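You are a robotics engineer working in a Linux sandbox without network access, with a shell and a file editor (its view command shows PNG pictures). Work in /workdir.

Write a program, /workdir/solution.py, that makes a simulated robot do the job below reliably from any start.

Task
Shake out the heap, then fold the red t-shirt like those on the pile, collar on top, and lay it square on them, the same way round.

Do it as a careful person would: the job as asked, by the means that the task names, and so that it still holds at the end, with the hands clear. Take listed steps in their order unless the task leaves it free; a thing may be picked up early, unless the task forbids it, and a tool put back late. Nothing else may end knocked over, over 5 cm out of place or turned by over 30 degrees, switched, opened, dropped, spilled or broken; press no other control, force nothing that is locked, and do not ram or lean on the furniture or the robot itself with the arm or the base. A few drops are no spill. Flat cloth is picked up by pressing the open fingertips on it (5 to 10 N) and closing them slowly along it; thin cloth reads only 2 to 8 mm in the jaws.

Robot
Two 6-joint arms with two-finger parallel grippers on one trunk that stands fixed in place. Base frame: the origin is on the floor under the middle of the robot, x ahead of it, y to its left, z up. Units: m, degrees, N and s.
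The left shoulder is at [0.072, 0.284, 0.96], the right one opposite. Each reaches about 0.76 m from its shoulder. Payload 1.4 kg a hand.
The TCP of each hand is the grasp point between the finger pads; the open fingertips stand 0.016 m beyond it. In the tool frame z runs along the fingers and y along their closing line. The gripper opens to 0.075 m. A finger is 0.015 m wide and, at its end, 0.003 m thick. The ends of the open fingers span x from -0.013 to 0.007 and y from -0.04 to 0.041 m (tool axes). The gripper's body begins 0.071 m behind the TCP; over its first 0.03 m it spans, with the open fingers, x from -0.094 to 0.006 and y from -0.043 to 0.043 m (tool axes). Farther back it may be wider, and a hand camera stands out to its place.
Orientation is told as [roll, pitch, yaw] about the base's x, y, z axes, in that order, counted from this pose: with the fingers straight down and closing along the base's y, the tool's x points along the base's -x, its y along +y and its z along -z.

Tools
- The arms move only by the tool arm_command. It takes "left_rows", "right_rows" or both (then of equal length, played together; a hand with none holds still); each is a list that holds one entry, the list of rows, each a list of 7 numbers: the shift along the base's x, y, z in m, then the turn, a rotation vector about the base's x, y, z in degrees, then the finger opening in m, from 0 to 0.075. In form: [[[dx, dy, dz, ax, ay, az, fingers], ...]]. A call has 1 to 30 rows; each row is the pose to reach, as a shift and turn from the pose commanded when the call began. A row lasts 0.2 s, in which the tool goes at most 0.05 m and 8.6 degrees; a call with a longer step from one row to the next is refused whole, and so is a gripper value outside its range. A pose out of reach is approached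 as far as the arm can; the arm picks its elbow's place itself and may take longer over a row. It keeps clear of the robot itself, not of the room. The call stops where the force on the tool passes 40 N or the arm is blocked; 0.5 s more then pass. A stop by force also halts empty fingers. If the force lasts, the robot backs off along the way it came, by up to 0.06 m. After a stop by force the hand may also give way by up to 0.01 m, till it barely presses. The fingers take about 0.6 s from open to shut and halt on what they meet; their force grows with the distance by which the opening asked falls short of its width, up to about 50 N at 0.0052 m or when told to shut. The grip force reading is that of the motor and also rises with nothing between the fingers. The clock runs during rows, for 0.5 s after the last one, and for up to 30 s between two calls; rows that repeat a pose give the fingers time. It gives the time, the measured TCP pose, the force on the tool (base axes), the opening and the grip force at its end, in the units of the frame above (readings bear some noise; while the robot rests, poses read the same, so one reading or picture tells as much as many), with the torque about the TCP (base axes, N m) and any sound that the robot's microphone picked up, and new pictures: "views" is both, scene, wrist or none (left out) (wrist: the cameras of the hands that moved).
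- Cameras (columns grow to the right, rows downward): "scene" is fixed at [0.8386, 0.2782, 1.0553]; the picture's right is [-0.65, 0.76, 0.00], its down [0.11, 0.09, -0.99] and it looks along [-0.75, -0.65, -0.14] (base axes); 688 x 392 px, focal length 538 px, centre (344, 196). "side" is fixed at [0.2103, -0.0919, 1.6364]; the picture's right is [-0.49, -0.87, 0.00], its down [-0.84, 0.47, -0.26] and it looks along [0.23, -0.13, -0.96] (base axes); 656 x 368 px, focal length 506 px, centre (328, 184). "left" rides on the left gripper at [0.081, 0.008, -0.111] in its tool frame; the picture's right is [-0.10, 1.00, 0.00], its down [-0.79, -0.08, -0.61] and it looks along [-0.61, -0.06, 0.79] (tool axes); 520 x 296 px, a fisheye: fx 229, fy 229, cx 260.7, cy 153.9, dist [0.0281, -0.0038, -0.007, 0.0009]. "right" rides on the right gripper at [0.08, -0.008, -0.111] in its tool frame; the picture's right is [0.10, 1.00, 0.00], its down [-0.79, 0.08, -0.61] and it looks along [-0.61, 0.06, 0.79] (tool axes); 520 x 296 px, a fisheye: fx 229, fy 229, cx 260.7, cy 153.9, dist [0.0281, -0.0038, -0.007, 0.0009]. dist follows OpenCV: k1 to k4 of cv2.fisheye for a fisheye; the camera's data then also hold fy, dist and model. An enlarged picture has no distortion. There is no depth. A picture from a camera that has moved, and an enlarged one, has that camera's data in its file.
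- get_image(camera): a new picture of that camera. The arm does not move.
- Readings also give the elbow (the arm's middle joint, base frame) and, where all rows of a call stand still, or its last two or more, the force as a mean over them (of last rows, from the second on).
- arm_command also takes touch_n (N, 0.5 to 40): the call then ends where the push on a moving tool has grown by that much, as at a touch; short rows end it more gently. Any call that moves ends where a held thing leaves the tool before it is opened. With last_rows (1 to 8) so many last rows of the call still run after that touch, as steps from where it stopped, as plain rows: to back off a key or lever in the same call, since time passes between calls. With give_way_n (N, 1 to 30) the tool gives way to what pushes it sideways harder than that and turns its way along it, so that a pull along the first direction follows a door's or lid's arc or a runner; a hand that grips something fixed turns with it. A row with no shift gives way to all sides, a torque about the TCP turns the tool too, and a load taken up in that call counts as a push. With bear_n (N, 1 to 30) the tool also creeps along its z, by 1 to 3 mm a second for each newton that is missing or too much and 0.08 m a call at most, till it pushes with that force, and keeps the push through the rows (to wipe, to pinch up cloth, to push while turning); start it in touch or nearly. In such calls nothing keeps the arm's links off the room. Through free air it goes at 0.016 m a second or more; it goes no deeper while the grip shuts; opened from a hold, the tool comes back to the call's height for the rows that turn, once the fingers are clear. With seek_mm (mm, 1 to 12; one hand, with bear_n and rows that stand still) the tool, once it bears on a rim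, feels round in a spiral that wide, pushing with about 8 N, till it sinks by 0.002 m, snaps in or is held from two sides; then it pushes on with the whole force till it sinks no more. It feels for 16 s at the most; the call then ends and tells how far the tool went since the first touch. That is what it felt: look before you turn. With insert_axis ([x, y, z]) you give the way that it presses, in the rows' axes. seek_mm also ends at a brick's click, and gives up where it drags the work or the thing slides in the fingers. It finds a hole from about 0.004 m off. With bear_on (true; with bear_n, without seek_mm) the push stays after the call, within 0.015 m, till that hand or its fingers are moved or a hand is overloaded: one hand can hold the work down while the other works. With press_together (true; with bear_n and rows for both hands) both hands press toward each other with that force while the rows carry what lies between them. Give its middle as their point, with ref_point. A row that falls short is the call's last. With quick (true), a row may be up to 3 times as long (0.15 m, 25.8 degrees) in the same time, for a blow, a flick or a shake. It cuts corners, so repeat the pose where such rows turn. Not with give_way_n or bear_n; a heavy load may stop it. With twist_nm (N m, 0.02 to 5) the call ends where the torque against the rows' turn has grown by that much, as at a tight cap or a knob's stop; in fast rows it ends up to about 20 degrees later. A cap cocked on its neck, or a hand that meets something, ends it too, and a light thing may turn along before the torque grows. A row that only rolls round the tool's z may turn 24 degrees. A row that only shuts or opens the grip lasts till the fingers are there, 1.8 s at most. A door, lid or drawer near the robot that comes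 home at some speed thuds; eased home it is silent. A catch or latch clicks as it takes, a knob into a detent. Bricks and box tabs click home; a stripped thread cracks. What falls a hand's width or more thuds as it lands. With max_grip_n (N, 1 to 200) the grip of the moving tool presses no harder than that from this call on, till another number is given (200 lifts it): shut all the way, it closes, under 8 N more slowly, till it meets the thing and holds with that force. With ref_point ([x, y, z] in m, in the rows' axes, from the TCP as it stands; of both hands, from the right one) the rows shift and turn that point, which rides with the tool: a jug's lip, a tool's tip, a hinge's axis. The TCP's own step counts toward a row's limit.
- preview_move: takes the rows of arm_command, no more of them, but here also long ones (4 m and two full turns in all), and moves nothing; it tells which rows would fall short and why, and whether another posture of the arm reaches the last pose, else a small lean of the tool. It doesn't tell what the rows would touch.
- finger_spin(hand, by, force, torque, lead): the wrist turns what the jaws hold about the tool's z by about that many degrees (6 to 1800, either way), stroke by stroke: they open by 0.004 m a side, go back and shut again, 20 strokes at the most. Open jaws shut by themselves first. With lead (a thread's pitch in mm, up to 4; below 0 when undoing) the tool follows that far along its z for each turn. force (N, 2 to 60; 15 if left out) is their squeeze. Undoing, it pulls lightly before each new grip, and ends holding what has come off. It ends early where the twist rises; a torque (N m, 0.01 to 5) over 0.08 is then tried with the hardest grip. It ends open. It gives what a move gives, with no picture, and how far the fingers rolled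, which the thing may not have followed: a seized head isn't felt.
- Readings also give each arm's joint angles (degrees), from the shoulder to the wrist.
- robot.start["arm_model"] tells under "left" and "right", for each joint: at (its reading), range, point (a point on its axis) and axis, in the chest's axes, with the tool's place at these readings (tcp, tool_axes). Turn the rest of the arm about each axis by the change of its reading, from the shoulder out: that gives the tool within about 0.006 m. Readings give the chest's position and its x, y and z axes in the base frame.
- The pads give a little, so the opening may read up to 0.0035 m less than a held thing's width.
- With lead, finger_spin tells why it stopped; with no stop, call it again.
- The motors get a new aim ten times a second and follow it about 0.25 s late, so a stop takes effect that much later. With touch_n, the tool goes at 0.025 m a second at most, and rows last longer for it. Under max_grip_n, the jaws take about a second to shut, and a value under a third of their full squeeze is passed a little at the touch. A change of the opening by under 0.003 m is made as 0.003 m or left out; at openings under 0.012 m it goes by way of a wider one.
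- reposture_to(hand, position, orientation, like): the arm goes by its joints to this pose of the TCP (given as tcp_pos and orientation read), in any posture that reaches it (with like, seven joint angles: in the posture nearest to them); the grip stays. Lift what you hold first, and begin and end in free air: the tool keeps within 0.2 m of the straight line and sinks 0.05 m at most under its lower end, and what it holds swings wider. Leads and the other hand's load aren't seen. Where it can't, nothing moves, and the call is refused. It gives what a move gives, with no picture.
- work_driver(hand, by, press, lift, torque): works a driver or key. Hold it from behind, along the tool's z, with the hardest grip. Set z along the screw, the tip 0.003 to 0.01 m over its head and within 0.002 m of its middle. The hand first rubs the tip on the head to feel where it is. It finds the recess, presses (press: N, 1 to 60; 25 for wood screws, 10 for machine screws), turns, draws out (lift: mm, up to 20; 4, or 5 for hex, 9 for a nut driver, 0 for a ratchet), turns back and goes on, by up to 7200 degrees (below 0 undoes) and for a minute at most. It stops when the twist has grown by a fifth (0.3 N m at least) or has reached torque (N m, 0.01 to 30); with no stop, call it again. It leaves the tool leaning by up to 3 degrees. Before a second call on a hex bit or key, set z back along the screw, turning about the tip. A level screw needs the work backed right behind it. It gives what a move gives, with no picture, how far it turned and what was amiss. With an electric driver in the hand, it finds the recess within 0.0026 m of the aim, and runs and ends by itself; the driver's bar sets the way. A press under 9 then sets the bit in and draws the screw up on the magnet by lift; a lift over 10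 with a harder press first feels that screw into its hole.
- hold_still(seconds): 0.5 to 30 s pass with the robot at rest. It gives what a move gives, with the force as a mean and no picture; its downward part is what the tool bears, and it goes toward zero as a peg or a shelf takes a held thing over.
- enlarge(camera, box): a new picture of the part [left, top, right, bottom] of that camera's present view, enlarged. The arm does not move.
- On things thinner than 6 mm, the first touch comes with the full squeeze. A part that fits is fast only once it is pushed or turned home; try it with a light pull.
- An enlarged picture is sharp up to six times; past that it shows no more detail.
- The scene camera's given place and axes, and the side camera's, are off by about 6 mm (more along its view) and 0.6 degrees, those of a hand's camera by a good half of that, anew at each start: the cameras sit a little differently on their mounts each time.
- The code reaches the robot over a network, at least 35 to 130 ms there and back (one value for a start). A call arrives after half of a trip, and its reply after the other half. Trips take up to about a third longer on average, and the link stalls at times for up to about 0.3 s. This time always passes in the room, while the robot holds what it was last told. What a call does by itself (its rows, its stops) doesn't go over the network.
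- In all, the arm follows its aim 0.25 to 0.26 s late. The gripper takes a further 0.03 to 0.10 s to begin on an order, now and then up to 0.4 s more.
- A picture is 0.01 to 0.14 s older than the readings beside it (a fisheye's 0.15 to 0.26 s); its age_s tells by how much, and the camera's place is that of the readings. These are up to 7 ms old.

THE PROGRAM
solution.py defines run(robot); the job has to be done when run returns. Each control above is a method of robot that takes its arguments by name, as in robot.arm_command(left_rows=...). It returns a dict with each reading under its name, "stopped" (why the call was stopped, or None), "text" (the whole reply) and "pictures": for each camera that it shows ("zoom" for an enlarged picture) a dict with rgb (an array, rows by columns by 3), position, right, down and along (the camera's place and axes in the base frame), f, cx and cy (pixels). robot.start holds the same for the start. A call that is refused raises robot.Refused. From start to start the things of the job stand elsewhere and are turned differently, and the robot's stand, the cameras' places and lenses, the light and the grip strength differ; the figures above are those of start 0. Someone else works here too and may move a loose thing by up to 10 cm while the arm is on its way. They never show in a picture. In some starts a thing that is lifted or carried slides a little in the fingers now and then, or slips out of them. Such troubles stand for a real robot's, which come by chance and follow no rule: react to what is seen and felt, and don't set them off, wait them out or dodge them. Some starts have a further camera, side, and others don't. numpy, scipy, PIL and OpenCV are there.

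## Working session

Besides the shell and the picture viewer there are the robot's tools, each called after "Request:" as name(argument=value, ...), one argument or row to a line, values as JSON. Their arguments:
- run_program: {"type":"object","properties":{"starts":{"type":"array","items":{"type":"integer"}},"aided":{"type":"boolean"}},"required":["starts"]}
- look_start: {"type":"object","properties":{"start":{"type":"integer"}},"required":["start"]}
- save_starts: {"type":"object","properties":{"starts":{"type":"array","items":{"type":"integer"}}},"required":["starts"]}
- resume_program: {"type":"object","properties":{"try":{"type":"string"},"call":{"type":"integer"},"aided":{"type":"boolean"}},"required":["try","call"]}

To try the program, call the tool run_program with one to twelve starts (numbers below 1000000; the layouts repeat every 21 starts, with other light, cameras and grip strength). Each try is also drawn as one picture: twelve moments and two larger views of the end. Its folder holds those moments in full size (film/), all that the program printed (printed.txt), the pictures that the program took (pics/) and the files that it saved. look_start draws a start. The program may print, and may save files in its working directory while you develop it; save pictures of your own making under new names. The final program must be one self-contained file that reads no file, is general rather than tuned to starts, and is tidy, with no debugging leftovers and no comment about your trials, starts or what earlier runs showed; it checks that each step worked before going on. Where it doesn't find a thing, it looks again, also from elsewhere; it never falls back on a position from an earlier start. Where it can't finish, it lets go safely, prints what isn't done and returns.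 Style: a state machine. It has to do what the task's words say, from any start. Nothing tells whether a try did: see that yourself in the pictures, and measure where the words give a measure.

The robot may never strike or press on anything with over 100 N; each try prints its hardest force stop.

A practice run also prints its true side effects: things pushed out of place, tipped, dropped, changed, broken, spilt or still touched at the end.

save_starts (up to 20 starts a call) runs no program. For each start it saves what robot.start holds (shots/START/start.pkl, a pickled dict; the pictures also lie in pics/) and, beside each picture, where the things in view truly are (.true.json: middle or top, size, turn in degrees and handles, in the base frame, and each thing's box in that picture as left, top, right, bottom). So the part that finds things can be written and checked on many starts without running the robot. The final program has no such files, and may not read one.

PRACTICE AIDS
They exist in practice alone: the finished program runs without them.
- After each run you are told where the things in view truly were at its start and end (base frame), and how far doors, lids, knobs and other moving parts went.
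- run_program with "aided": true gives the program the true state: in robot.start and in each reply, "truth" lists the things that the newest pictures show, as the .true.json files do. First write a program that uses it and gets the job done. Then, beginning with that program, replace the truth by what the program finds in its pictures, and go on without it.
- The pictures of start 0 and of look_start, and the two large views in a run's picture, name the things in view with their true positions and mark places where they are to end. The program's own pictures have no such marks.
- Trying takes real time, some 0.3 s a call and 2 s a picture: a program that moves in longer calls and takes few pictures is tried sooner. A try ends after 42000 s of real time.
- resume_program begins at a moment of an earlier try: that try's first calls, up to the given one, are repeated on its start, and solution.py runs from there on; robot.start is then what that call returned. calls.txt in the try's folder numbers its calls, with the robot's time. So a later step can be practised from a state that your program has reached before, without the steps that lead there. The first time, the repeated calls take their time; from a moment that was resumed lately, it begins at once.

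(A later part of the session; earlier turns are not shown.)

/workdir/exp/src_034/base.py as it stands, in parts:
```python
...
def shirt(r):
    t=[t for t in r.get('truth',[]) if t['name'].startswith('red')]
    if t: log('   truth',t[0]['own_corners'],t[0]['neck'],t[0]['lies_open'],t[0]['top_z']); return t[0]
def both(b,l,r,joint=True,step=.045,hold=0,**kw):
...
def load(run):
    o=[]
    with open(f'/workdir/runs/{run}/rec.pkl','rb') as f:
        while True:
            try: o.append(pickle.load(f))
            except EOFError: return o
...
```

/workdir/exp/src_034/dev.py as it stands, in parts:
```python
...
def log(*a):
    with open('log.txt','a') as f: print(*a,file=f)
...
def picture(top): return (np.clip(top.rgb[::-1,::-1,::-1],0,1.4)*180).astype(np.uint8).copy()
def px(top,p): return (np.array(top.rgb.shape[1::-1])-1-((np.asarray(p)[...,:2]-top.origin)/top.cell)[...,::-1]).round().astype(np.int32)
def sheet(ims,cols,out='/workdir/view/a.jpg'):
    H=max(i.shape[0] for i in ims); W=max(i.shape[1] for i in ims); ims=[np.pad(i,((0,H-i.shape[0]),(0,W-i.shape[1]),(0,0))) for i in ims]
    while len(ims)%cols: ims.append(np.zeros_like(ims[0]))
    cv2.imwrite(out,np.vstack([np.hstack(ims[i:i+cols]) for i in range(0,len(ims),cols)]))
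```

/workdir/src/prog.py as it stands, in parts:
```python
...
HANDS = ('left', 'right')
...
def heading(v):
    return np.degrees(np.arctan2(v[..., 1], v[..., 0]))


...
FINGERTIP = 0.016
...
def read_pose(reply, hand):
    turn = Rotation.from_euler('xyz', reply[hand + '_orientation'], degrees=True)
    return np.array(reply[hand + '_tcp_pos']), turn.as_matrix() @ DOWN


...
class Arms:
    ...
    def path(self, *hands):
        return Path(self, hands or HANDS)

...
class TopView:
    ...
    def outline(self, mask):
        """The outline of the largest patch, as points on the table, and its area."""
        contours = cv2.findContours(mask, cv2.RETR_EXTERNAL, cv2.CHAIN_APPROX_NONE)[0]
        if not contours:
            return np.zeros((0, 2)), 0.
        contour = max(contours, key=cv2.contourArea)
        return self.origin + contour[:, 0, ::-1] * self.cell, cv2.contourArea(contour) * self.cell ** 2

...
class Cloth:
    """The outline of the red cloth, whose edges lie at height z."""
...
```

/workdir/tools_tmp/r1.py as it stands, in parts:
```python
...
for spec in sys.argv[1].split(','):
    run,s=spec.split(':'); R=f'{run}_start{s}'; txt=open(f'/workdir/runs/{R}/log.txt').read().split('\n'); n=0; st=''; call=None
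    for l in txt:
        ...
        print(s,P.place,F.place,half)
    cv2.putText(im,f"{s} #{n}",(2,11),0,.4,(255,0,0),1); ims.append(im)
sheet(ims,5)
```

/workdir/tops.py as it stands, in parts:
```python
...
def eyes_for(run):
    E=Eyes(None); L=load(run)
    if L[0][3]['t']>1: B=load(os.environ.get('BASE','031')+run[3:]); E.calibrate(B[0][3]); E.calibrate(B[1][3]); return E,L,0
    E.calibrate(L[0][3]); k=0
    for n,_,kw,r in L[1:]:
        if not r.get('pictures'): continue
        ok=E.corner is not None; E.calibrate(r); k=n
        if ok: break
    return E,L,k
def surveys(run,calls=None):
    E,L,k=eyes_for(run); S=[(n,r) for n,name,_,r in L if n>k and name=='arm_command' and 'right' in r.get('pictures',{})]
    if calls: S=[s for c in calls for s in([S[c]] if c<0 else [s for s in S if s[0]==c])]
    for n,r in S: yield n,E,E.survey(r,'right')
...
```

```bash
cd /workdir; cat st.py | head -20; python3 st.py 034 | cut -c1-420
```

```text
import sys,glob,re
for f in sorted(glob.glob(f'/workdir/runs/{sys.argv[1]}_start*/log.txt'),key=lambda f:int(re.search(r'start(\d+)',f)[1])):
    s=re.search(r'start(\d+)',f)[1]
    if len(sys.argv)>2 and s not in sys.argv[2].split(','): continue
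    o=[]
    for l in open(f):
        l=l.rstrip()
        if l.startswith('=='): o.append(l.split()[1].replace('inspect_shirt','I').replace('fold_','').replace('park_tray','pt').replace('find_table','').replace('return_','r').replace('fetch_pile','tow')); last=l
        elif l.startswith('  >>'): o[-1]+=':'+l.split()[1].replace('shake_by_','')
        elif re.match(r'[a-zA-Z]',l): o.append('['+l[:75]+']')
    print(s,f'({int(s)%21})',' '.join(o),'| min',last.split()[-1])
126 (0)  pt pt I:ends I:hem I:turn_over I:ends I:hem I left right in_half turn_round check_turn tow tow tow stack check_stack rpile [return_pile: stopped in row 7 (right hand): the force on the tool passed it] rpile [return_pile: stopped in row 8 (right hand): the force on the tool passed it] rpile rpile rpile rtray rtray finish [Not done: the shirt does not lie square on the pile with its collar in the ] | min 117
127 (1)  pt pt I:ends I:hem I left right in_half turn_round check_turn tow tow tow stack check_stack rpile rpile rpile rpile rtray rtray rtray finish [The shirt lies folded on the pile.] | min 93
130 (4)  pt pt pt I:ends I:hem I:turn_over I:hem I:ends I:hem I left right in_half turn_round check_turn tow tow tow tow stack check_stack rpile rpile rpile rpile rtray rtray rtray finish [Not done: the shirt does not lie square on the pile with its collar in the ] | min 133
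133 (7)  pt pt I:ends I:hem I:turn_over I:ends I left right in_half turn_round check_turn tow tow tow stack check_stack rpile rpile rpile rpile rtray rtray finish [Not done: the shirt does not lie square on the pile with its collar in the ] | min 114
134 (8)  pt pt I:ends [inspect_shirt: left hand out of reach, approached as far as the arm can: ro] I:ends I:hem I left right in_half turn_round check_turn tow tow tow stack check_stack rpile [return_pile: stopped in row 3 (right hand): the force on the tool passed it] rpile rpile rpile rtray rtray finish [Not done: the shirt does not lie square on the pile with its collar in the ] | min 92
135 (9)  pt pt I:ends I:hem I left right in_half turn_round check_turn tow tow tow tow stack check_stack rpile rpile rpile rpile rpile [return_pile: the pile cannot be pushed to its place] rpile [return_pile: the pile cannot be pushed to its place] rpile [return_pile: the pile cannot be pushed to its place] rpile [return_pile: the pile cannot be pushed to its place] rpile [return_pile: the pile cannot be pushed to it
136 (10)  pt pt pt I:ends I:hem I left right in_half turn_round check_turn tow tow tow tow stack check_stack rpile rpile rpile rpile rpile rtray rtray rtray finish [Not done: the shirt does not lie square on the pile with its collar in the ] | min 107
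138 (12)  pt pt I:ends I:hem I left right in_half turn_round check_turn tow tow tow stack check_stack rpile [return_pile: stopped in row 19 (right hand): the force on the tool passed i] rpile rpile rpile rpile rtray rtray finish [The shirt lies folded on the pile.] | min 102
139 (13)  pt pt I:ends I:hem I:turn_over I:hem I:ends I:hem I left right in_half turn_round check_turn tow tow tow stack check_stack rpile rpile rpile rpile rtray rtray rtray finish [The shirt lies folded on the pile.] | min 120
143 (17)  pt pt I:ends I:hem I:turn_over I:ends I:ends I left right in_half turn_round check_turn tow tow tow stack [stack: the right hand caught no cloth] stack [stack: the right hand caught no cloth] stack [stack: the right hand caught no cloth] stack [stack: the right hand caught no cloth] stack [stack: the right hand caught no cloth] stack [stack: the right hand caught no cloth] rpile rpile rpile rpile rtray rtra
144 (18)  pt pt pt I:ends I:hem I:turn_over I:ends I:hem I:ends I:hem I left right in_half turn_round check_turn [starting over: the folded shirt did not turn as a whole] I:ends I:ends I:ends I:hem I:ends I:ends I:ends I:ends I:ends I | min 170
146 (20)  pt pt I:ends I:hem I:turn_over I:hem I left right in_half turn_round check_turn tow tow tow tow stack check_stack rpile [return_pile: stopped in row 5 (right hand): the force on the tool passed it] rpile rpile rpile rpile rtray rtray rtray finish [The shirt lies folded on the pile.] | min 120
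```

```bash
cd /workdir; python3 /tmp/w1.py 034; python3 /tmp/r3.py 034:126,034:127,034:130,034:133,034:134,034:135,034:136,034:138,034:139,034:146 5
```

```text
034_start126 turn_ro shoulder 0.191 fold 0.195 neck u 0.212 v 0.007 top 0.788 hem [[0.191, -0.031], [0.167, 0.029]] sl v [0.033, -0.007]
034_start126 stack   shoulder 0.184 fold 0.195 neck u 0.209 v 0.003 top 0.785 hem [[0.18, -0.035], [0.163, 0.028]] sl v [0.032, -0.006]
034_start126 check_s shoulder 0.197 fold 0.212 neck u 0.231 v 0.017 top 0.819 hem [[0.137, 0.074], [0.094, -0.135]] sl v [-0.044, 0.058]
034_start127 turn_ro shoulder 0.174 fold 0.176 neck u 0.204 v -0.003 top 0.780 hem [[0.2, -0.031], [0.185, 0.009]] sl v [0.009, 0.048]
034_start127 stack   shoulder 0.178 fold 0.172 neck u 0.202 v -0.004 top 0.778 hem [[0.195, -0.033], [0.183, 0.008]] sl v [0.009, 0.047]
034_start127 check_s shoulder 0.187 fold 0.170 neck u 0.213 v 0.009 top 0.820 hem [[0.164, 0.089], [0.172, -0.051]] sl v [-0.008, -0.049]
034_start130 turn_ro shoulder 0.194 fold 0.193 neck u 0.210 v -0.000 top 0.792 hem [[0.184, -0.008], [0.182, 0.044]] sl v [0.018, -0.014]
034_start130 stack   shoulder 0.193 fold 0.182 neck u 0.207 v 0.002 top 0.778 hem [[0.18, -0.013], [0.178, 0.045]] sl v [0.017, -0.014]
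034_start130 check_s shoulder 0.178 fold 0.233 neck u 0.227 v 0.044 top 0.825 hem [[0.161, 0.08], [0.062, -0.106]] sl v [-0.117, 0.059]
034_start133 turn_ro shoulder 0.179 fold 0.200 neck u 0.199 v 0.015 top 0.789 hem [[0.205, -0.012], [0.184, 0.041]] sl v [0.012, 0.004]
034_start133 stack   shoulder 0.181 fold 0.194 neck u 0.199 v 0.015 top 0.789 hem [[0.199, -0.011], [0.184, 0.041]] sl v [0.013, 0.003]
034_start133 check_s shoulder 0.183 fold 0.187 neck u 0.205 v -0.002 top 0.828 hem [[0.151, 0.074], [0.146, -0.108]] sl v [-0.055, 0.024]
034_start134 turn_ro shoulder 0.167 fold 0.184 neck u 0.206 v 0.004 top 0.785 hem [[0.191, -0.033], [0.183, 0.013]] sl v [0.041, -0.025]
034_start134 stack   shoulder 0.165 fold 0.176 neck u 0.204 v 0.005 top 0.784 hem [[0.186, -0.034], [0.18, 0.008]] sl v [0.04, -0.027]
034_start134 check_s shoulder 0.184 fold 0.184 neck u 0.223 v 0.026 top 0.823 hem [[0.151, 0.083], [0.143, -0.117]] sl v [-0.082, 0.04]
034_start135 turn_ro shoulder 0.166 fold 0.173 neck u 0.209 v 0.007 top 0.790 hem [[0.181, 0.013], [0.17, 0.05]] sl v [0.008, 0.041]
034_start135 stack   shoulder 0.167 fold 0.173 neck u 0.203 v 0.009 top 0.786 hem [[0.173, 0.009], [0.161, 0.051]] sl v [0.004, 0.04]
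034_start135 check_s shoulder 0.177 fold 0.174 neck u 0.226 v 0.037 top 0.821 hem [[0.162, 0.073], [0.168, -0.092]] sl v [-0.021, 0.001]
034_start136 turn_ro shoulder 0.157 fold 0.195 neck u 0.199 v -0.011 top 0.785 hem [[0.193, -0.038], [0.191, -0.001]] sl v [0.028, -0.015]
034_start136 stack   shoulder 0.166 fold 0.192 neck u 0.196 v -0.008 top 0.784 hem [[0.187, -0.037], [0.188, 0.003]] sl v [0.028, -0.016]
034_start136 check_s shoulder 0.218 fold 0.194 neck u 0.208 v 0.011 top 0.820 hem [[0.188, 0.097], [0.14, -0.13]] sl v [-0.066, 0.02]
034_start138 turn_ro shoulder 0.145 fold 0.163 neck u 0.214 v -0.020 top 0.788 hem [[0.178, -0.039], [0.181, -0.008]] sl v [-0.04, 0.004]
034_start138 stack   shoulder 0.144 fold 0.158 neck u 0.209 v -0.020 top 0.781 hem [[0.17, -0.043], [0.173, -0.008]] sl v [-0.04, 0.006]
034_start138 check_s shoulder 0.221 fold 0.154 neck u 0.219 v 0.005 top 0.825 hem [[0.16, 0.079], [0.146, -0.082]] sl v [0.01, 0.01]
034_start139 turn_ro shoulder 0.179 fold 0.185 neck u 0.213 v 0.017 top 0.788 hem [[0.178, -0.023], [0.183, 0.019]] sl v [0.01, -0.01]
034_start139 stack   shoulder 0.179 fold 0.178 neck u 0.206 v 0.017 top 0.785 hem [[0.17, -0.023], [0.178, 0.021]] sl v [0.011, -0.011]
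034_start139 check_s shoulder 0.180 fold 0.174 neck u 0.223 v -0.002 top 0.828 hem [[0.157, 0.059], [0.118, -0.134]] sl v [-0.043, 0.017]
034_start146 turn_ro shoulder 0.133 fold 0.185 neck u 0.204 v 0.013 top 0.797 hem [[0.19, -0.033], [0.182, 0.03]] sl v [0.053, 0.004]
034_start146 stack   shoulder 0.133 fold 0.182 neck u 0.202 v 0.014 top 0.794 hem [[0.179, -0.02], [0.177, 0.029]] sl v [0.053, 0.004]
034_start146 check_s shoulder 0.176 fold 0.181 neck u 0.216 v -0.001 top 0.822 hem [[0.131, 0.12], [0.153, -0.092]] sl v [-0.07, 0.021]
126 size [0.233 0.231] off [0.004 0.009] turn 0 corners 0.038 out 0.046 true neck [0.13  0.047] top 0.819 zoom 1 neckline 7.0 v 0.048
127 size [0.213 0.192] off [-0.003  0.008] turn 3 corners 0.025 out 0.026 true neck [0.109 0.017] top 0.82 zoom 1 neckline 7.9 v 0.022
130 size [0.239 0.243] off [0.011 0.015] turn 14 corners 0.079 out 0.059 true neck [0.116 0.096] top 0.825 zoom 1 neckline 2.6 v 0.002
133 size [0.206 0.223] off [-0.008  0.014] turn 4 corners 0.047 out 0.048 true neck [0.101 0.034] top 0.828 zoom 1 neckline 12.1 v 0.032
134 size [0.224 0.192] off [0.009 0.018] turn 6 corners 0.038 out 0.033 true neck [0.121 0.049] top 0.823 zoom 1 neckline 8.5 v 0.048
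135 size [0.23  0.197] off [-0.001  0.019] turn 8 corners 0.045 out 0.033 true neck [0.111 0.062] top 0.821 zoom 1 neckline 2.6 v 0.050
136 size [0.209 0.222] off [ 0.007 -0.003] turn 7 corners 0.043 out 0.040 true neck [0.107 0.015] top 0.82 zoom 1 neckline 6.8 v 0.020
138 size [0.221 0.201] off [-0.009  0.005] turn 2 corners 0.023 out 0.024 true neck [0.106 0.013] top 0.825 zoom 1 neckline 9.8 v 0.010
139 size [0.225 0.208] off [-0.009  0.003] turn 3 corners 0.030 out 0.031 true neck [0.105 0.024] top 0.828 zoom 1 neckline 7.4 v 0.024
146 size [0.225 0.201] off [-0.018  0.006] turn 2 corners 0.027 out 0.032 true neck [0.098 0.009] top 0.822 zoom 1 neckline 8.3 v 0.014
```

View /workdir/view/a.jpg

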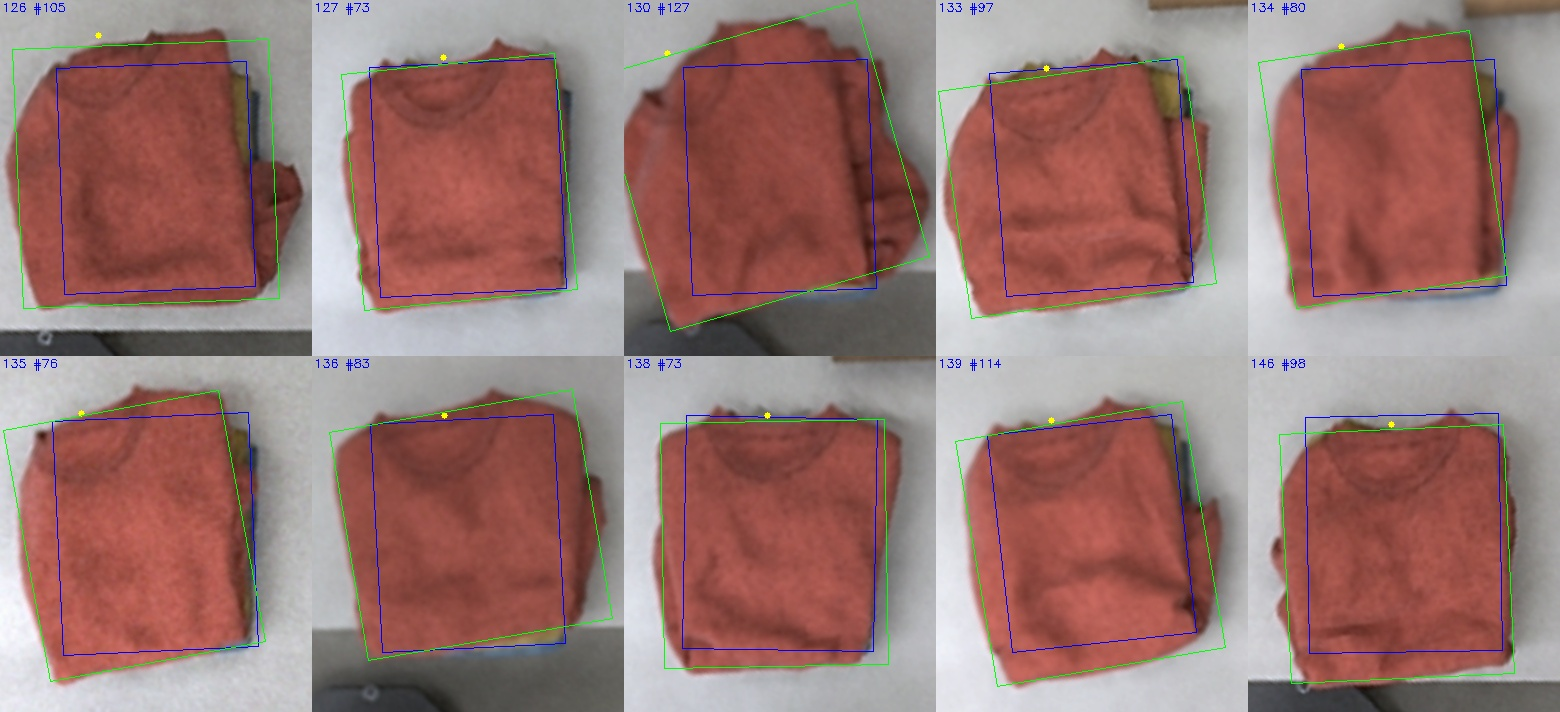

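```bash
cd /workdir; for s in 126 127 130 133 134 135 136 138 139 146 143; do echo "-- $s"; awk '/> lay_on_pile/{f=1} /== check_stack|== return_pile/{f=0} f' runs/034_start$s/log.txt | grep -v "truth [fc]" | grep -v "truth red" | head -9 | sed -e 's/F\[[^]]*\]//g' | cut -c1-150; done 2>&1 | head -120
```

```text
-- 126
  > lay_on_pile . . Box([   0.493    0.016 -160.928] [0.221 0.19 ]) Box([ 0.438 -0.247  2.258] [0.203 0.172])
#100 t349.0 10s | l [0.543 0.105 0.822]  w55.2 g0 | r [ 0.613 -0.038  0.819]  w55.2 g0 
    offset left [0.548 0.11  0.748] [0.004 0.005]
    offset right [ 0.612 -0.026  0.748] [ 0.01  -0.001]
#101 t351.5 50s | l [0.557 0.105 0.773]  w55.4 g0 | r [ 0.63  -0.03   0.775]  w55.2 g0 
#102 t354.9 180s | l [0.551 0.103 0.783]  w7.8 g18 | r [ 0.621 -0.033  0.784]  w4.4 g50 
#103 t361.6 269s | l [ 0.365 -0.17   0.893]  w7.4 g16 | r [ 0.383 -0.333  0.883]  w4.0 g50 
#104 t365.4 136s | l [ 0.305 -0.024  0.949]  w30.4 g0 | r [ 0.317 -0.361  0.901]  w29.8 g0 
-- 127
  > lay_on_pile . . Box([   0.489    0.028 -168.562] [0.207 0.178]) Box([ 0.436 -0.221  2.758] [0.207 0.167])
#68 t259.5 11s | l [0.55  0.118 0.814]  w54.5 g0 | r [ 0.583 -0.034  0.818]  w54.8 g0 
    offset left [0.56  0.112 0.748] [0.004 0.003]
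    offset right [ 0.587 -0.022  0.748] [ 0.009 -0.003]
#69 t262.1 53s | l [0.564 0.116 0.764]  w54.5 g0 | r [ 0.591 -0.032  0.765]  w54.8 g0 
#70 t265.7 173s | l [0.556 0.114 0.774]  w7.2 g30 | r [ 0.584 -0.028  0.776]  w7.2 g18 
#71 t272.6 294s | l [ 0.362 -0.15   0.874]  w7.0 g27 | r [ 0.378 -0.304  0.864]  w7.0 g16 
#72 t276.2 140s | l [ 0.308 -0.002  0.942]  w29.9 g0 | r [ 0.326 -0.333  0.902]  w29.9 g0 
-- 130
  > lay_on_pile . . Box([   0.503    0.016 -171.735] [0.219 0.19 ]) Box([ 0.434 -0.229  2.403] [0.206 0.166])
#118 t417.4 9s | l [0.567 0.107 0.814]  w55.2 g0 | r [ 0.608 -0.055  0.82 ]  w55.2 g0 
    offset left [0.575 0.099 0.748] [0.004 0.003]
    offset right [ 0.608 -0.047  0.748] [ 0.004 -0.001]
#119 t420.0 29s | l [0.579 0.106 0.764]  w55.2 g0 | r [ 0.615 -0.054  0.767]  w55.5 g0 
#120 t423.3 81s | l [0.572 0.104 0.773]  w6.0 g57 | r [ 0.603 -0.051  0.777]  w3.9 g57 
#121 t426.0 53s | l [0.57  0.106 0.772]  w6.0 g57 | r [ 0.611 -0.049  0.766]  w65.4 g0 
#122 t433.8 150s | l [0.57  0.106 0.773]  w6.0 g57 | r [ 0.604 -0.051  0.771]  w1.8 g57 
#123 t436.4 49s | l [0.57  0.106 0.773]  w6.0 g57 | r [ 0.61  -0.046  0.767]  w75.0 g0 
-- 133
  > lay_on_pile . . Box([   0.496    0.018 -167.339] [0.207 0.188]) Box([ 0.436 -0.225  4.278] [0.201 0.169])
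#92 t328.6 11s | l [0.55  0.106 0.82 ]  w54.9 g0 | r [ 0.593 -0.043  0.804]  w54.9 g0 
    offset left [0.555 0.106 0.748] [0.004 0.004]
    offset right [ 0.601 -0.036  0.748] [ 0.01  -0.002]
#93 t331.0 52s | l [0.561 0.106 0.768]  w55.2 g0 | r [ 0.608 -0.04   0.769]  w55.2 g0 
#94 t334.9 168s | l [0.556 0.103 0.782]  w7.7 g19 | r [ 0.597 -0.039  0.777]  w6.8 g22 
#95 t341.6 371s | l [ 0.332 -0.157  0.843]  w7.4 g18 | r [ 0.356 -0.309  0.828]  w6.5 g20 
#96 t344.8 103s | l [ 0.308 -0.004  0.949]  w30.4 g0 | r [ 0.328 -0.343  0.903]  w29.5 g0 
-- 134
  > lay_on_pile . . Box([   0.491    0.021 -163.864] [0.21  0.176]) Box([ 0.44  -0.233  3.143] [0.204 0.174])
#75 t265.8 13s | l [0.549 0.116 0.817]  w55.0 g0 | r [ 0.585 -0.038  0.811]  w54.9 g0 
    offset left [0.555 0.112 0.748] [-0. -0.]
    offset right [ 0.594 -0.021  0.748] [ 0.01  -0.002]
#76 t268.4 45s | l [0.556 0.113 0.765]  w55.0 g0 | r [ 0.597 -0.035  0.762]  w54.9 g0 
#77 t271.9 153s | l [0.552 0.111 0.778]  w7.2 g24 | r [ 0.589 -0.038  0.765]  w4.5 g9 
#78 t278.6 320s | l [ 0.358 -0.167  0.88 ]  w7.0 g22 | r [ 0.376 -0.319  0.859]  w4.2 g6 
#79 t282.2 135s | l [ 0.307 -0.018  0.944]  w29.9 g0 | r [ 0.319 -0.347  0.897]  w30.2 g0 
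-- 135
  > lay_on_pile . . Box([   0.501    0.018 -162.142] [0.215 0.17 ]) Box([ 0.435 -0.232  2.589] [0.211 0.176])
#71 t261.1 13s | l [0.551 0.118 0.811]  w55.4 g0 | r [ 0.606 -0.022  0.819]  w55.0 g0 
    offset left [0.562 0.107 0.748] [0.005 0.005]
    offset right [ 0.611 -0.017  0.748] [-0.  0.]
#72 t263.7 49s | l [0.564 0.119 0.76 ]  w55.4 g0 | r [ 0.617 -0.014  0.773]  w55.0 g0 
#73 t272.1 344s | l [0.555 0.118 0.77 ]  w7.3 g29 | r [ 0.606 -0.019  0.779]  w4.3 g12 
#74 t278.8 623s | l [ 0.352 -0.154  0.847]  w7.0 g28 | r [ 0.353 -0.31   0.849]  w4.1 g10 
#75 t282.2 238s | l [ 0.308 -0.011  0.941]  w29.9 g0 | r [ 0.306 -0.339  0.901]  w30.1 g0 
-- 136
  > lay_on_pile . . Box([   0.515    0.038 -166.087] [0.2   0.186]) Box([ 0.443 -0.229  3.095] [0.206 0.165])
#78 t302.1 11s | l [0.565 0.147 0.81 ]  w54.9 g0 | r [ 0.609 -0.029  0.812]  w54.7 g0 
    offset left [0.576 0.135 0.748] [0.001 0.001]
    offset right [ 0.613 -0.015  0.748] [ 0.01  -0.004]
#79 t304.6 52s | l [0.577 0.144 0.761]  w54.9 g0 | r [ 0.618 -0.029  0.762]  w54.7 g0 
#80 t308.9 201s | l [0.567 0.144 0.77 ]  w8.0 g16 | r [ 0.609 -0.032  0.771]  w5.0 g54 
#81 t315.6 264s | l [ 0.38  -0.14   0.874]  w7.3 g12 | r [ 0.393 -0.321  0.872]  w4.8 g53 
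#82 t319.4 140s | l [0.318 0.    0.94 ]  w30.2 g0 | r [ 0.333 -0.349  0.898]  w29.8 g0 
-- 138
  > lay_on_pile . . Box([   0.473    0.024 -172.061] [0.217 0.173]) Box([ 0.43  -0.223 -1.084] [0.209 0.172])
#68 t249.8 12s | l [0.546 0.114 0.812]  w54.6 g0 | r [ 0.569 -0.028  0.824]  w55.2 g0 
    offset left [0.552 0.098 0.748] [0.001 0.001]
    offset right [ 0.573 -0.03   0.748] [ 0.001 -0.   ]
#69 t252.2 50s | l [0.554 0.112 0.759]  w54.6 g0 | r [ 0.583 -0.023  0.771]  w55.4 g0 
#70 t269.3 741s | l [0.547 0.111 0.769]  w7.3 g15 | r [ 0.576 -0.022  0.783]  w7.0 g16 
#71 t276.1 253s | l [ 0.376 -0.14   0.88 ]  w6.8 g13 | r [ 0.364 -0.293  0.885]  w6.8 g16 
#72 t279.8 101s | l [0.309 0.002 0.944]  w29.7 g0 | r [ 0.3   -0.316  0.902]  w29.9 g0 
-- 139
  > lay_on_pile . . Box([   0.493    0.024 -160.689] [0.216 0.176]) Box([ 0.445 -0.218  6.434] [0.197 0.167])
#109 t384.4 13s | l [0.537 0.126 0.809]  w54.9 g0 | r [ 0.603 -0.019  0.818]  w55.3 g0 
    offset left [0.549 0.114 0.748] [-0.001 -0.001]
    offset right [ 0.603 -0.009  0.748] [ 0.006 -0.001]
#110 t386.9 42s | l [0.544 0.123 0.759]  w54.9 g0 | r [ 0.614 -0.013  0.769]  w55.3 g0 
#111 t390.6 153s | l [0.538 0.122 0.77 ]  w7.7 g24 | r [ 0.605 -0.015  0.772]  w4.2 g51 
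#112 t397.4 174s | l [ 0.36  -0.148  0.868]  w7.3 g22 | r [ 0.383 -0.303  0.864]  w3.8 g51 
#113 t401.0 67s | l [ 0.304 -0.009  0.944]  w30.1 g0 | r [ 0.334 -0.337  0.902]  w29.7 g0 
-- 146
  > lay_on_pile . . Box([   0.496    0.015 -164.798] [0.215 0.183]) Box([ 0.436 -0.239  0.96 ] [0.213 0.174])
#93 t347.3 14s | l [0.55  0.121 0.812]  w54.6 g0 | r [ 0.594 -0.037  0.815]  w55.3 g0 
    offset left [0.561 0.107 0.748] [0.002 0.001]
    offset right [ 0.6   -0.032  0.748] [ 0. -0.]
#94 t349.9 61s | l [0.559 0.118 0.756]  w54.6 g0 | r [ 0.606 -0.032  0.769]  w55.6 g1 
#95 t353.1 172s | l [0.553 0.116 0.77 ]  w5.9 g52 | r [ 0.596 -0.031  0.776]  w5.3 g52 
#96 t359.7 463s | l [ 0.352 -0.155  0.847]  w5.9 g51 | r [ 0.351 -0.319  0.851]  w5.3 g52 
#97 t363.1 100s | l [ 0.31  -0.012  0.938]  w29.7 g0 | r [ 0.307 -0.345  0.901]  w30.1 g0 
-- 143
  > lay_on_pile . . Box([   0.487    0.002 -169.929] [0.219 0.181]) Box([ 0.449 -0.231  4.526] [0.205 0.17 ])
#101 t354.4 13s | l [0.551 0.091 0.813]  w54.9 g0 | r [ 0.596 -0.067  0.813]  w54.9 g0 
    offset left [0.559 0.085 0.748] [0.007 0.006]
    offset right [ 0.597 -0.052  0.748] [-0.002  0.   ]
#102 t356.9 61s | l [0.567 0.09  0.765]  w54.9 g1 | r [ 0.597 -0.065  0.762]  w54.9 g0 
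#103 t360.2 124s | l [0.556 0.093 0.773]  w6.8 g25 | r [ 0.587 -0.068  0.765]  w0.0 g42 
#104 t362.8 115s | l [0.556 0.093 0.773]  w6.8 g25 | r [ 0.592 -0.061  0.76 ]  w65.4 g0 
#105 t365.7 113s | l [0.556 0.093 0.773]  w6.8 g25 | r [ 0.58  -0.063  0.766]  w0.0 g42 
#106 t368.3 104s | l [0.557 0.093 0.773]  w6.8 g25 | r [ 0.588 -0.057  0.764]  w75.0 g0 
```

```bash
cd /workdir; cat > /tmp/w4.py <<'E'
"""w4.py RUN N,N state : top view at the first survey of that state"""
import sys; sys.path.insert(0,'/workdir')
from tops import *
ims=[]
for s in sys.argv[2].split(','):
    R=f'{sys.argv[1]}_start{s}'; txt=open(f'/workdir/runs/{R}/log.txt').read().split('\n'); L=load(R)
    calls=[next(int(l.split()[3])+1 for l in txt if l.startswith('== '+st)) for st in sys.argv[3].split(',')]
    for n,E,v in surveys(R,calls):
        c=Cloth(E,v,.754); x,y=(c.outline.min(0)+c.outline.max(0))/2; hl=max(.145,np.ptp(c.outline[:,0])/2+.01)
        top=E.top(v,.754,(x-hl,x+hl,y-.13,y+.13),.001); im=picture(top)
        t=next((t for t in L[n][3].get('truth',[]) if t['name'].startswith('red')),None)
        if t:
            for c_,col in zip(t['own_corners']+[t['neck']],((0,255,0),(255,0,0),(0,160,0),(255,160,0),(0,255,255))): cv2.circle(im,tuple(px(top,c_)),2,col,-1)
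        cv2.putText(im,f"{s} #{n}",(2,11),0,.4,(255,0,0),1); ims.append(im)
sheet(ims,int(sys.argv[4]) if len(sys.argv)>4 else 6)
E
python3 /tmp/w4.py 034 126,127,130,133,134,135,136,138,139,146,143,144 turn_round,check_turn 6
```

```text
(no output)
```

View /workdir/view/a.jpg

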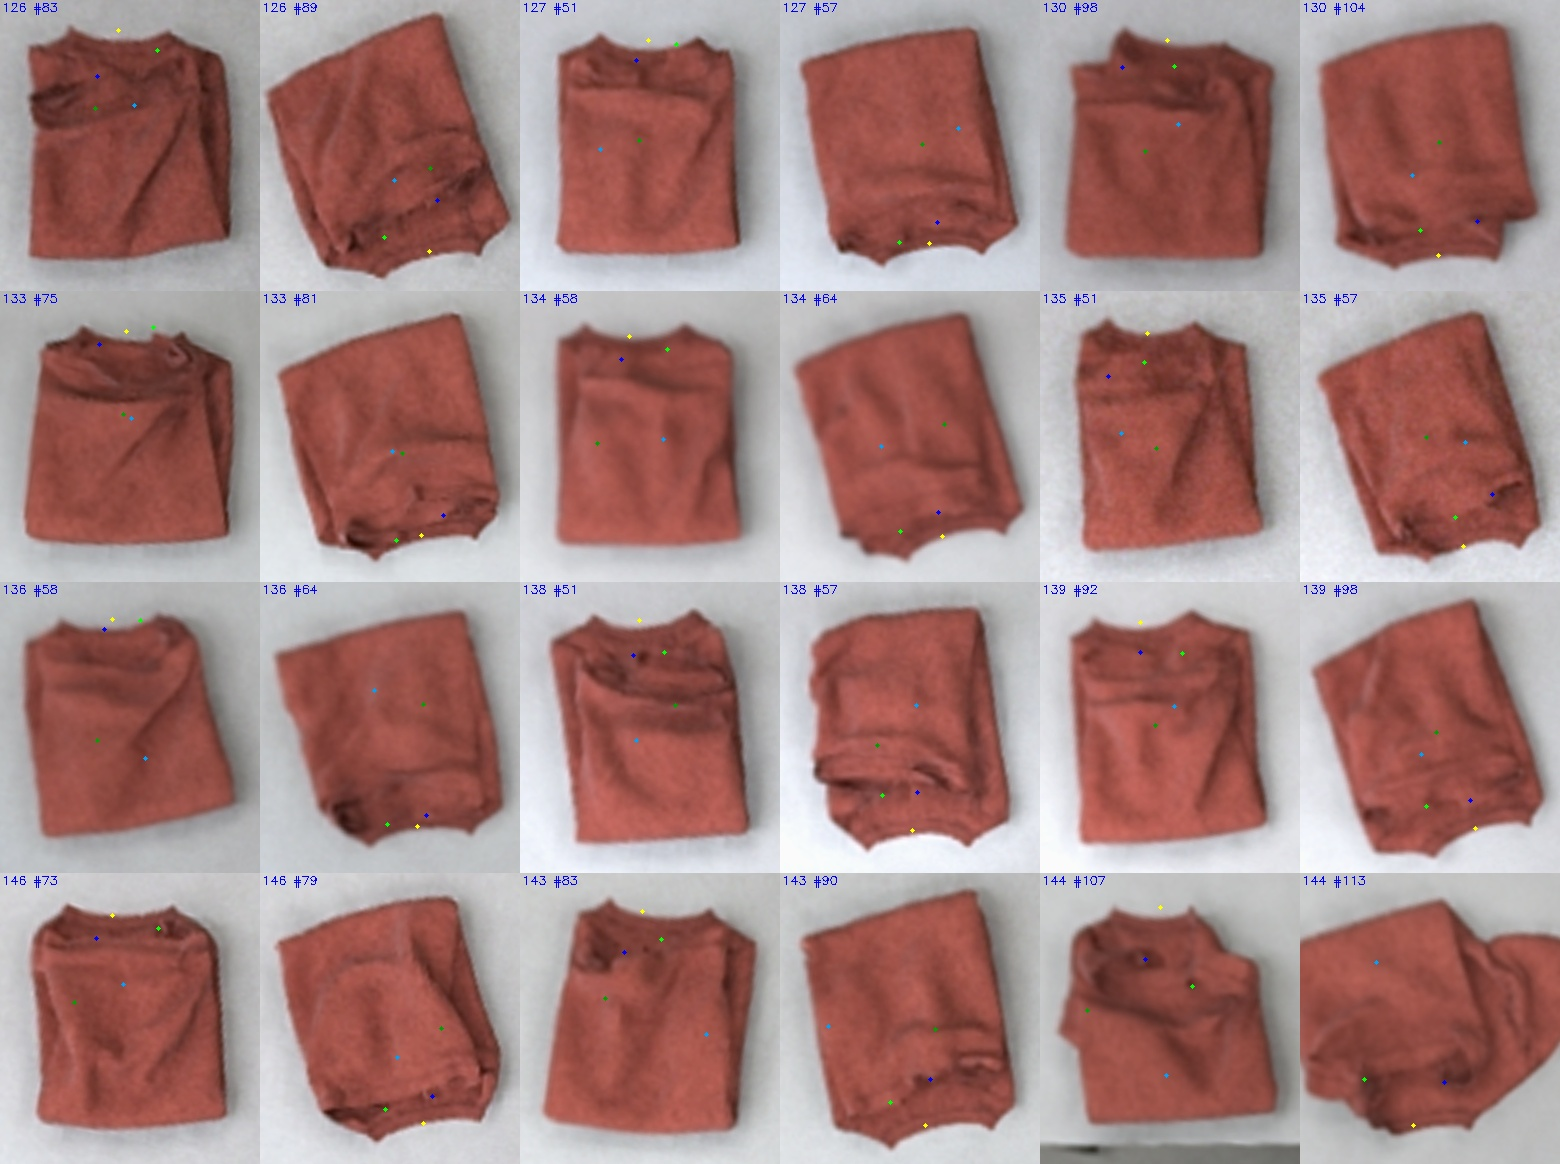

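```bash
cd /workdir; cat > /tmp/w5.py <<'E'
import sys; sys.path.insert(0,'/workdir')
from tops import *
for spec in sys.argv[1].split(','):
    run,s=spec.split(':'); R=f'{run}_start{s}'; txt=open(f'/workdir/runs/{R}/log.txt').read().split('\n'); L=load(R)
    i=next(k for k,l in enumerate(txt) if '> lay_on_pile' in l or l.startswith('    fold Frame')); n=next(int(l[1:].split()[0]) for l in txt[i:] if l.startswith('#'))
    t=next(t for t in L[n][3]['truth'] if t['name'].startswith('red')); C=np.array(t['corners']); o=s
    for h in HANDS:
        p,Rm=read_pose(L[n+1][3],h); tip=p+FINGERTIP*Rm[:,2]; y=Rm[:,1]*np.sign(Rm[0,1]); far,near=tip+.0275*y,tip-.0275*y
        c=C[np.linalg.norm(C-tip,axis=1).argmin()]
        o+=f" | {h[0]} closing elev {np.degrees(np.arcsin(y[2])):4.0f} head {heading(y):4.0f} lean {np.degrees(np.arccos(-Rm[2,2])):3.0f} far z {far[2]-.74:.3f} near z {near[2]-.74:.3f} far-corner {(far-c)[:2]} w {L[n+2][3][h+'_gripper_width']*1000:.1f}"
    print(o)
E
python3 /tmp/w5.py 034:126,034:127,034:130,034:133,034:134,034:135,034:136,034:138,034:139,034:146,034:143,033:106,032:106
```

```text
126 | l closing elev   -6 head   55 lean  37 far z 0.017 near z 0.023 far-corner [ 0.031 -0.011] w 7.8 | r closing elev   15 head   -5 lean  39 far z 0.029 near z 0.016 far-corner [0.028 0.021] w 4.4
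127 | l closing elev   -5 head   41 lean  37 far z 0.009 near z 0.014 far-corner [0.02 0.  ] w 7.2 | r closing elev   -2 head  -19 lean  36 far z 0.011 near z 0.013 far-corner [0.012 0.01 ] w 7.2
130 | l closing elev   -5 head   43 lean  37 far z 0.009 near z 0.014 far-corner [ 0.025 -0.003] w 6.0 | r closing elev   -5 head  -17 lean  46 far z 0.013 near z 0.018 far-corner [0.026 0.008] w 3.9
133 | l closing elev   -6 head   48 lean  37 far z 0.012 near z 0.018 far-corner [ 0.024 -0.016] w 7.7 | r closing elev    4 head  -12 lean  36 far z 0.018 near z 0.014 far-corner [0.018 0.013] w 6.8
134 | l closing elev   -5 head   47 lean  37 far z 0.010 near z 0.015 far-corner [ 0.024 -0.009] w 7.2 | r closing elev    4 head  -13 lean  37 far z 0.011 near z 0.007 far-corner [0.016 0.001] w 4.5
135 | l closing elev   -6 head   51 lean  37 far z 0.004 near z 0.010 far-corner [0.032 0.001] w 7.3 | r closing elev   11 head   -9 lean  38 far z 0.026 near z 0.015 far-corner [0.027 0.019] w 4.3
136 | l closing elev   -5 head   44 lean  37 far z 0.006 near z 0.011 far-corner [0.021 0.005] w 8.0 | r closing elev   -5 head  -16 lean  52 far z 0.010 near z 0.014 far-corner [0.013 0.011] w 5.0
138 | l closing elev   -5 head   39 lean  37 far z 0.004 near z 0.009 far-corner [0.014 0.007] w 7.3 | r closing elev   -5 head  -21 lean  37 far z 0.016 near z 0.021 far-corner [0.023 0.02 ] w 7.0
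139 | l closing elev   -6 head   53 lean  36 far z 0.003 near z 0.009 far-corner [0.02 0.  ] w 7.7 | r closing elev   11 head   -7 lean  38 far z 0.022 near z 0.012 far-corner [0.019 0.016] w 4.2
146 | l closing elev   -6 head   45 lean  36 far z 0.001 near z 0.006 far-corner [0.026 0.001] w 5.9 | r closing elev    4 head  -14 lean  37 far z 0.018 near z 0.014 far-corner [0.025 0.016] w 5.3
143 | l closing elev   -5 head   45 lean  37 far z 0.010 near z 0.015 far-corner [ 0.026 -0.019] w 6.8 | r closing elev    1 head  -15 lean  36 far z 0.010 near z 0.009 far-corner [ 0.016 -0.007] w 0.0
106 | l closing elev   -6 head   35 lean  37 far z 0.010 near z 0.016 far-corner [0.025 0.   ] w 6.3 | r closing elev   -6 head  -24 lean  36 far z 0.008 near z 0.014 far-corner [0.02  0.014] w 6.4
106 | l closing elev   -3 head   15 lean  36 far z 0.012 near z 0.014 far-corner [ 0.02  -0.002] w 5.0 | r closing elev   -6 head  -44 lean  37 far z 0.011 near z 0.017 far-corner [0.022 0.005] w 6.9
```

```bash
cd /workdir; cat /tmp/r6.py | head -20; python3 /tmp/r6.py 029,030,031,034 swing_round 2>&1 | cut -c1-120 | tr '\n' ';' | cut -c1-1800; echo; python3 /tmp/r6.py 029,030,031,034 lay_on_pile 2>&1 | cut -c1-120 | tr '\n' ';' | cut -c1-2500; python3 - <<'E'
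import sys; sys.path.insert(0,'/workdir')
from tops import *
ims=[]
for s,n in ((143,101),(130,118),(134,75),(127,68),(136,78),(138,68)):
    L=load(f'034_start{s}'); ims.append(L[n][3]['pictures']['right']['rgb'][...,::-1].copy()); cv2.putText(ims[-1],str(s),(5,20),0,.6,(0,255,255),2)
for s,n in ((143,101),(130,118),(127,68)):
    L=load(f'034_start{s}'); ims.append(L[n][3]['pictures']['left']['rgb'][...,::-1].copy()); cv2.putText(ims[-1],str(s)+'L',(5,20),0,.6,(0,255,255),2)
sheet(ims,3)
E
```

```text
import sys,glob; sys.path.insert(0,'/workdir')
from tops import *
for run in sys.argv[1].split(','):
  for f in sorted(glob.glob(f'/workdir/runs/{run}_start*/log.txt')):
    R=f.split('/')[-2]; txt=open(f).read().split('\n'); n=0; calls=[]
    for l in txt:
        if l.startswith('#'): n=int(l[1:].split()[0])
        if '> '+sys.argv[2] in l: calls.append(n)
    if not calls: continue
    L=load(R)
    for call in calls:
      k=next((k for k in range(call+1,min(call+6,len(L))) if L[k][1]=='arm_command' and L[k][2].get('right_rows',[[[1]]])[0][-1][-1]==0),None)
      if k is None: continue
      o=R[4:]
      for h in HANDS:
        if h+'_rows' not in L[k][2]: continue
        p,Rm=read_pose(L[k-1][3],h); y=Rm[:,1]*np.sign(Rm[0,1]); o+=f" | {h[0]} tip {p+FINGERTIP*Rm[:,2]} z{Rm[:,2].round(2)} axis {heading(y):.0f} up {np.degrees(np.arcsin(y[2])):.0f} w {L[k][3][h+'_gripper_width']*1000:.1f}"
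      print(o)
start66 | r tip [0.462 0.065 0.746] z[ 0.04  0.03 -1.  ] axis 33 up 3 w 8.4;start67 | r tip [0.468 0.086 0.751] z[ 0.07  0.07 -1.  ] axis 26 up 5 w 7.7;start71 | r tip [0.447 0.061 0.746] z[ 0.01  0.01 -1.  ] axis 36 up 1 w 6.8;start73 | r tip [0.454 0.056 0.748] z[ 0.02  0.01 -1.  ] axis 36 up 1 w 8.1;start76 | r tip [0.457 0.068 0.748] z[ 0.01  0.01 -1.  ] axis 29 up 1 w 8.1;start79 | r tip [0.464 0.037 0.752] z[ 0.02  0.01 -1.  ] axis 33 up 1 w 8.0;start101 | r tip [0.446 0.06  0.751] z[ 0.02  0.01 -1.  ] axis 34 up 1 w 7.6;start102 | r tip [0.436 0.079 0.742] z[ 0.02  0.01 -1.  ] axis 28 up 1 w 7.2;start103 | r tip [0.432 0.071 0.75 ] z[ 0.02  0.01 -1.  ] axis 32 up 1 w 7.7;start104 | r tip [0.441 0.081 0.75 ] z[ 0.02  0.01 -1.  ] axis 33 up 1 w 8.8;start86 | r tip [0.44  0.085 0.756] z[ 0.01  0.01 -1.  ] axis 35 up 1 w 7.0;start93 | r tip [0.431 0.085 0.752] z[ 0.02  0.02 -1.  ] axis 39 up 1 w 8.6;start94 | r tip [0.441 0.067 0.748] z[ 0.02  0.01 -1.  ] axis 29 up 1 w 8.3;start99 | r tip [0.444 0.084 0.751] z[ 0.02  0.01 -1.  ] axis 30 up 1 w 8.3;start105 | r tip [0.428 0.063 0.752] z[ 0.02  0.01 -1.  ] axis 34 up 1 w 8.4;start106 | r tip [0.428 0.093 0.75 ] z[ 0.05  0.04 -1.  ] axis 36 up 4 w 6.9;start108 | r tip [0.427 0.076 0.749] z[ 0.02  0.01 -1.  ] axis 36 up 1 w 6.7;start109 | r tip [0.439 0.105 0.751] z[ 0.04  0.04 -1.  ] axis 30 up 3 w 6.1;start110 | r tip [0.429 0.083 0.75 ] z[ 0.02  0.01 -1.  ] axis 35 up 1 w 7.8;start111 | r tip [0.442 0.061 0.75 ] z[ 0.01  0.01 -1.  ] axis 29 up 1 w 6.5;start115 | r tip [0.439 0.075 0.75 ] z[ 0.02  0.01 -1.  ] axis 28 up 1 w 7.2;start119 | r tip [0.44  0.069 0.748] z[ 0.02  0.01 -1.  ] axis 32 up 1 w 7.7;start121 | r tip [0.441 0.079 0.751] z[ 0.01  0.01 -1.  ] axis 33 up 1 w 7.7;start125 | r tip [0.431 0.076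 0.753] z[

start66 | l tip [0.57  0.1   0.743] z[-0.05 -0.58 -0.82] axis 2 up -5 w 5.1 | r tip [ 0.575 -0.045  0.744] z[-0.01  0.57;start67 | l tip [0.599 0.063 0.752] z[ 0.09 -0.58 -0.81] axis 3 up 4 w 7.4 | r tip [ 0.601 -0.085  0.75 ] z[ 0.07  0.58 ;start71 | l tip [0.589 0.092 0.75 ] z[ 0.01 -0.59 -0.81] axis -10 up 7 w 2.6 | r tip [ 0.563 -0.046  0.743] z[-0.02  0.5;start73 | l tip [0.618 0.109 0.747] z[ 0.09 -0.59 -0.81] axis -5 up 10 w 2.0 | r tip [ 0.606 -0.03   0.753] z[ 0.15  0.5;start73 | l tip [ 0.356 -0.169  0.788] z[ 0.17 -0.6  -0.78] axis -4 up 15 w 5.2 | r tip [ 0.346 -0.308  0.786] z[ 0.26  ;start76 | l tip [0.566 0.06  0.745] z[-0.03 -0.58 -0.81] axis 4 up -5 w 2.9 | r tip [ 0.575 -0.082  0.744] z[-0.02  0.57;start79 | l tip [0.57  0.069 0.745] z[-0.02 -0.58 -0.81] axis 5 up -5 w 6.4 | r tip [ 0.584 -0.073  0.747] z[-0.    0.58;start101 | l tip [0.601 0.091 0.757] z[ 0.03 -0.59 -0.81] axis -8 up 8 w 6.8 | r tip [ 0.582 -0.047  0.746] z[ 0.04  0.5;start103 | l tip [0.601 0.07  0.753] z[ 0.07 -0.59 -0.8 ] axis -4 up 8 w 2.5 | r tip [ 0.584 -0.072  0.746] z[ 0.05  0.5;start104 | l tip [0.609 0.088 0.75 ] z[ 0.05 -0.61 -0.79] axis -14 up 14 w 0.0 | r tip [ 0.573 -0.065  0.75 ] z[ 0.03  0;start104 | l tip [0.628 0.081 0.752] z[ 0.09 -0.64 -0.77] axis -18 up 20 w 0.0 | r tip [ 0.574 -0.073  0.752] z[ 0.02  0;start104 | l tip [0.65  0.066 0.754] z[ 0.14 -0.69 -0.71] axis -24 up 30 w 0.0 | r tip [ 0.577 -0.079  0.753] z[ 0.04  0;start104 | l tip [0.674 0.048 0.757] z[ 0.18 -0.77 -0.61] axis -32 up 42 w 0.0 | r tip [ 0.584 -0.086  0.752] z[ 0.13  0;start104 | l tip [0.678 0.034 0.759] z[ 0.16 -0.82 -0.55] axis -37 up 49 w 0.0 | r tip [ 0.58  -0.093  0.753] z[ 0.18  0;start86 | l tip [0.591 0.064 0.757] z[ 0.04 -0.6  -0.8 ] axis -10 up 10 w 5.1 | r tip [ 0.568 -0.069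  0.753] z[-0.01  0.;start86 | l tip [ 0.343 -0.149  0.79 ] z[ 0.13 -0.61 -0.78] axis -8 up 16 w 6.2 | r tip [ 0.331 -0.301  0.791] z[ 0.32  ;start93 | l tip [0.612 0.119 0.753] z[ 0.07 -0.6  -0.8 ] axis -8 up 11 w 1.8 | r tip [ 0.584 -0.042  0.747] z[ 0.08  0.5;start93 | l tip [ 0.342 -0.128  0.781] z[ 0.19 -0.59 -0.78] axis -2 up 16 w 13.8 | r tip [ 0.331 -0.294  0.787] z[ 0.26 ;start93 | l tip [ 0.34  -0.129  0.782] z[ 0.19 -0.59 -0.79] axis -2 up 15 w 2.6 | r tip [ 0.328 -0.293  0.787] z[ 0.25  ;start94 | l tip [0.632 0.083 0.751] z[ 0.16 -0.59 -0.79] axis -3 up 14 w 0.0 | r tip [ 0.625 -0.077  0.75 ] z[ 0.18  0.5;start94 | l tip [0.643 0.08  0.75 ] z[ 0.2  -0.6  -0.77] axis -5 up 17 w 0.0 | r
```

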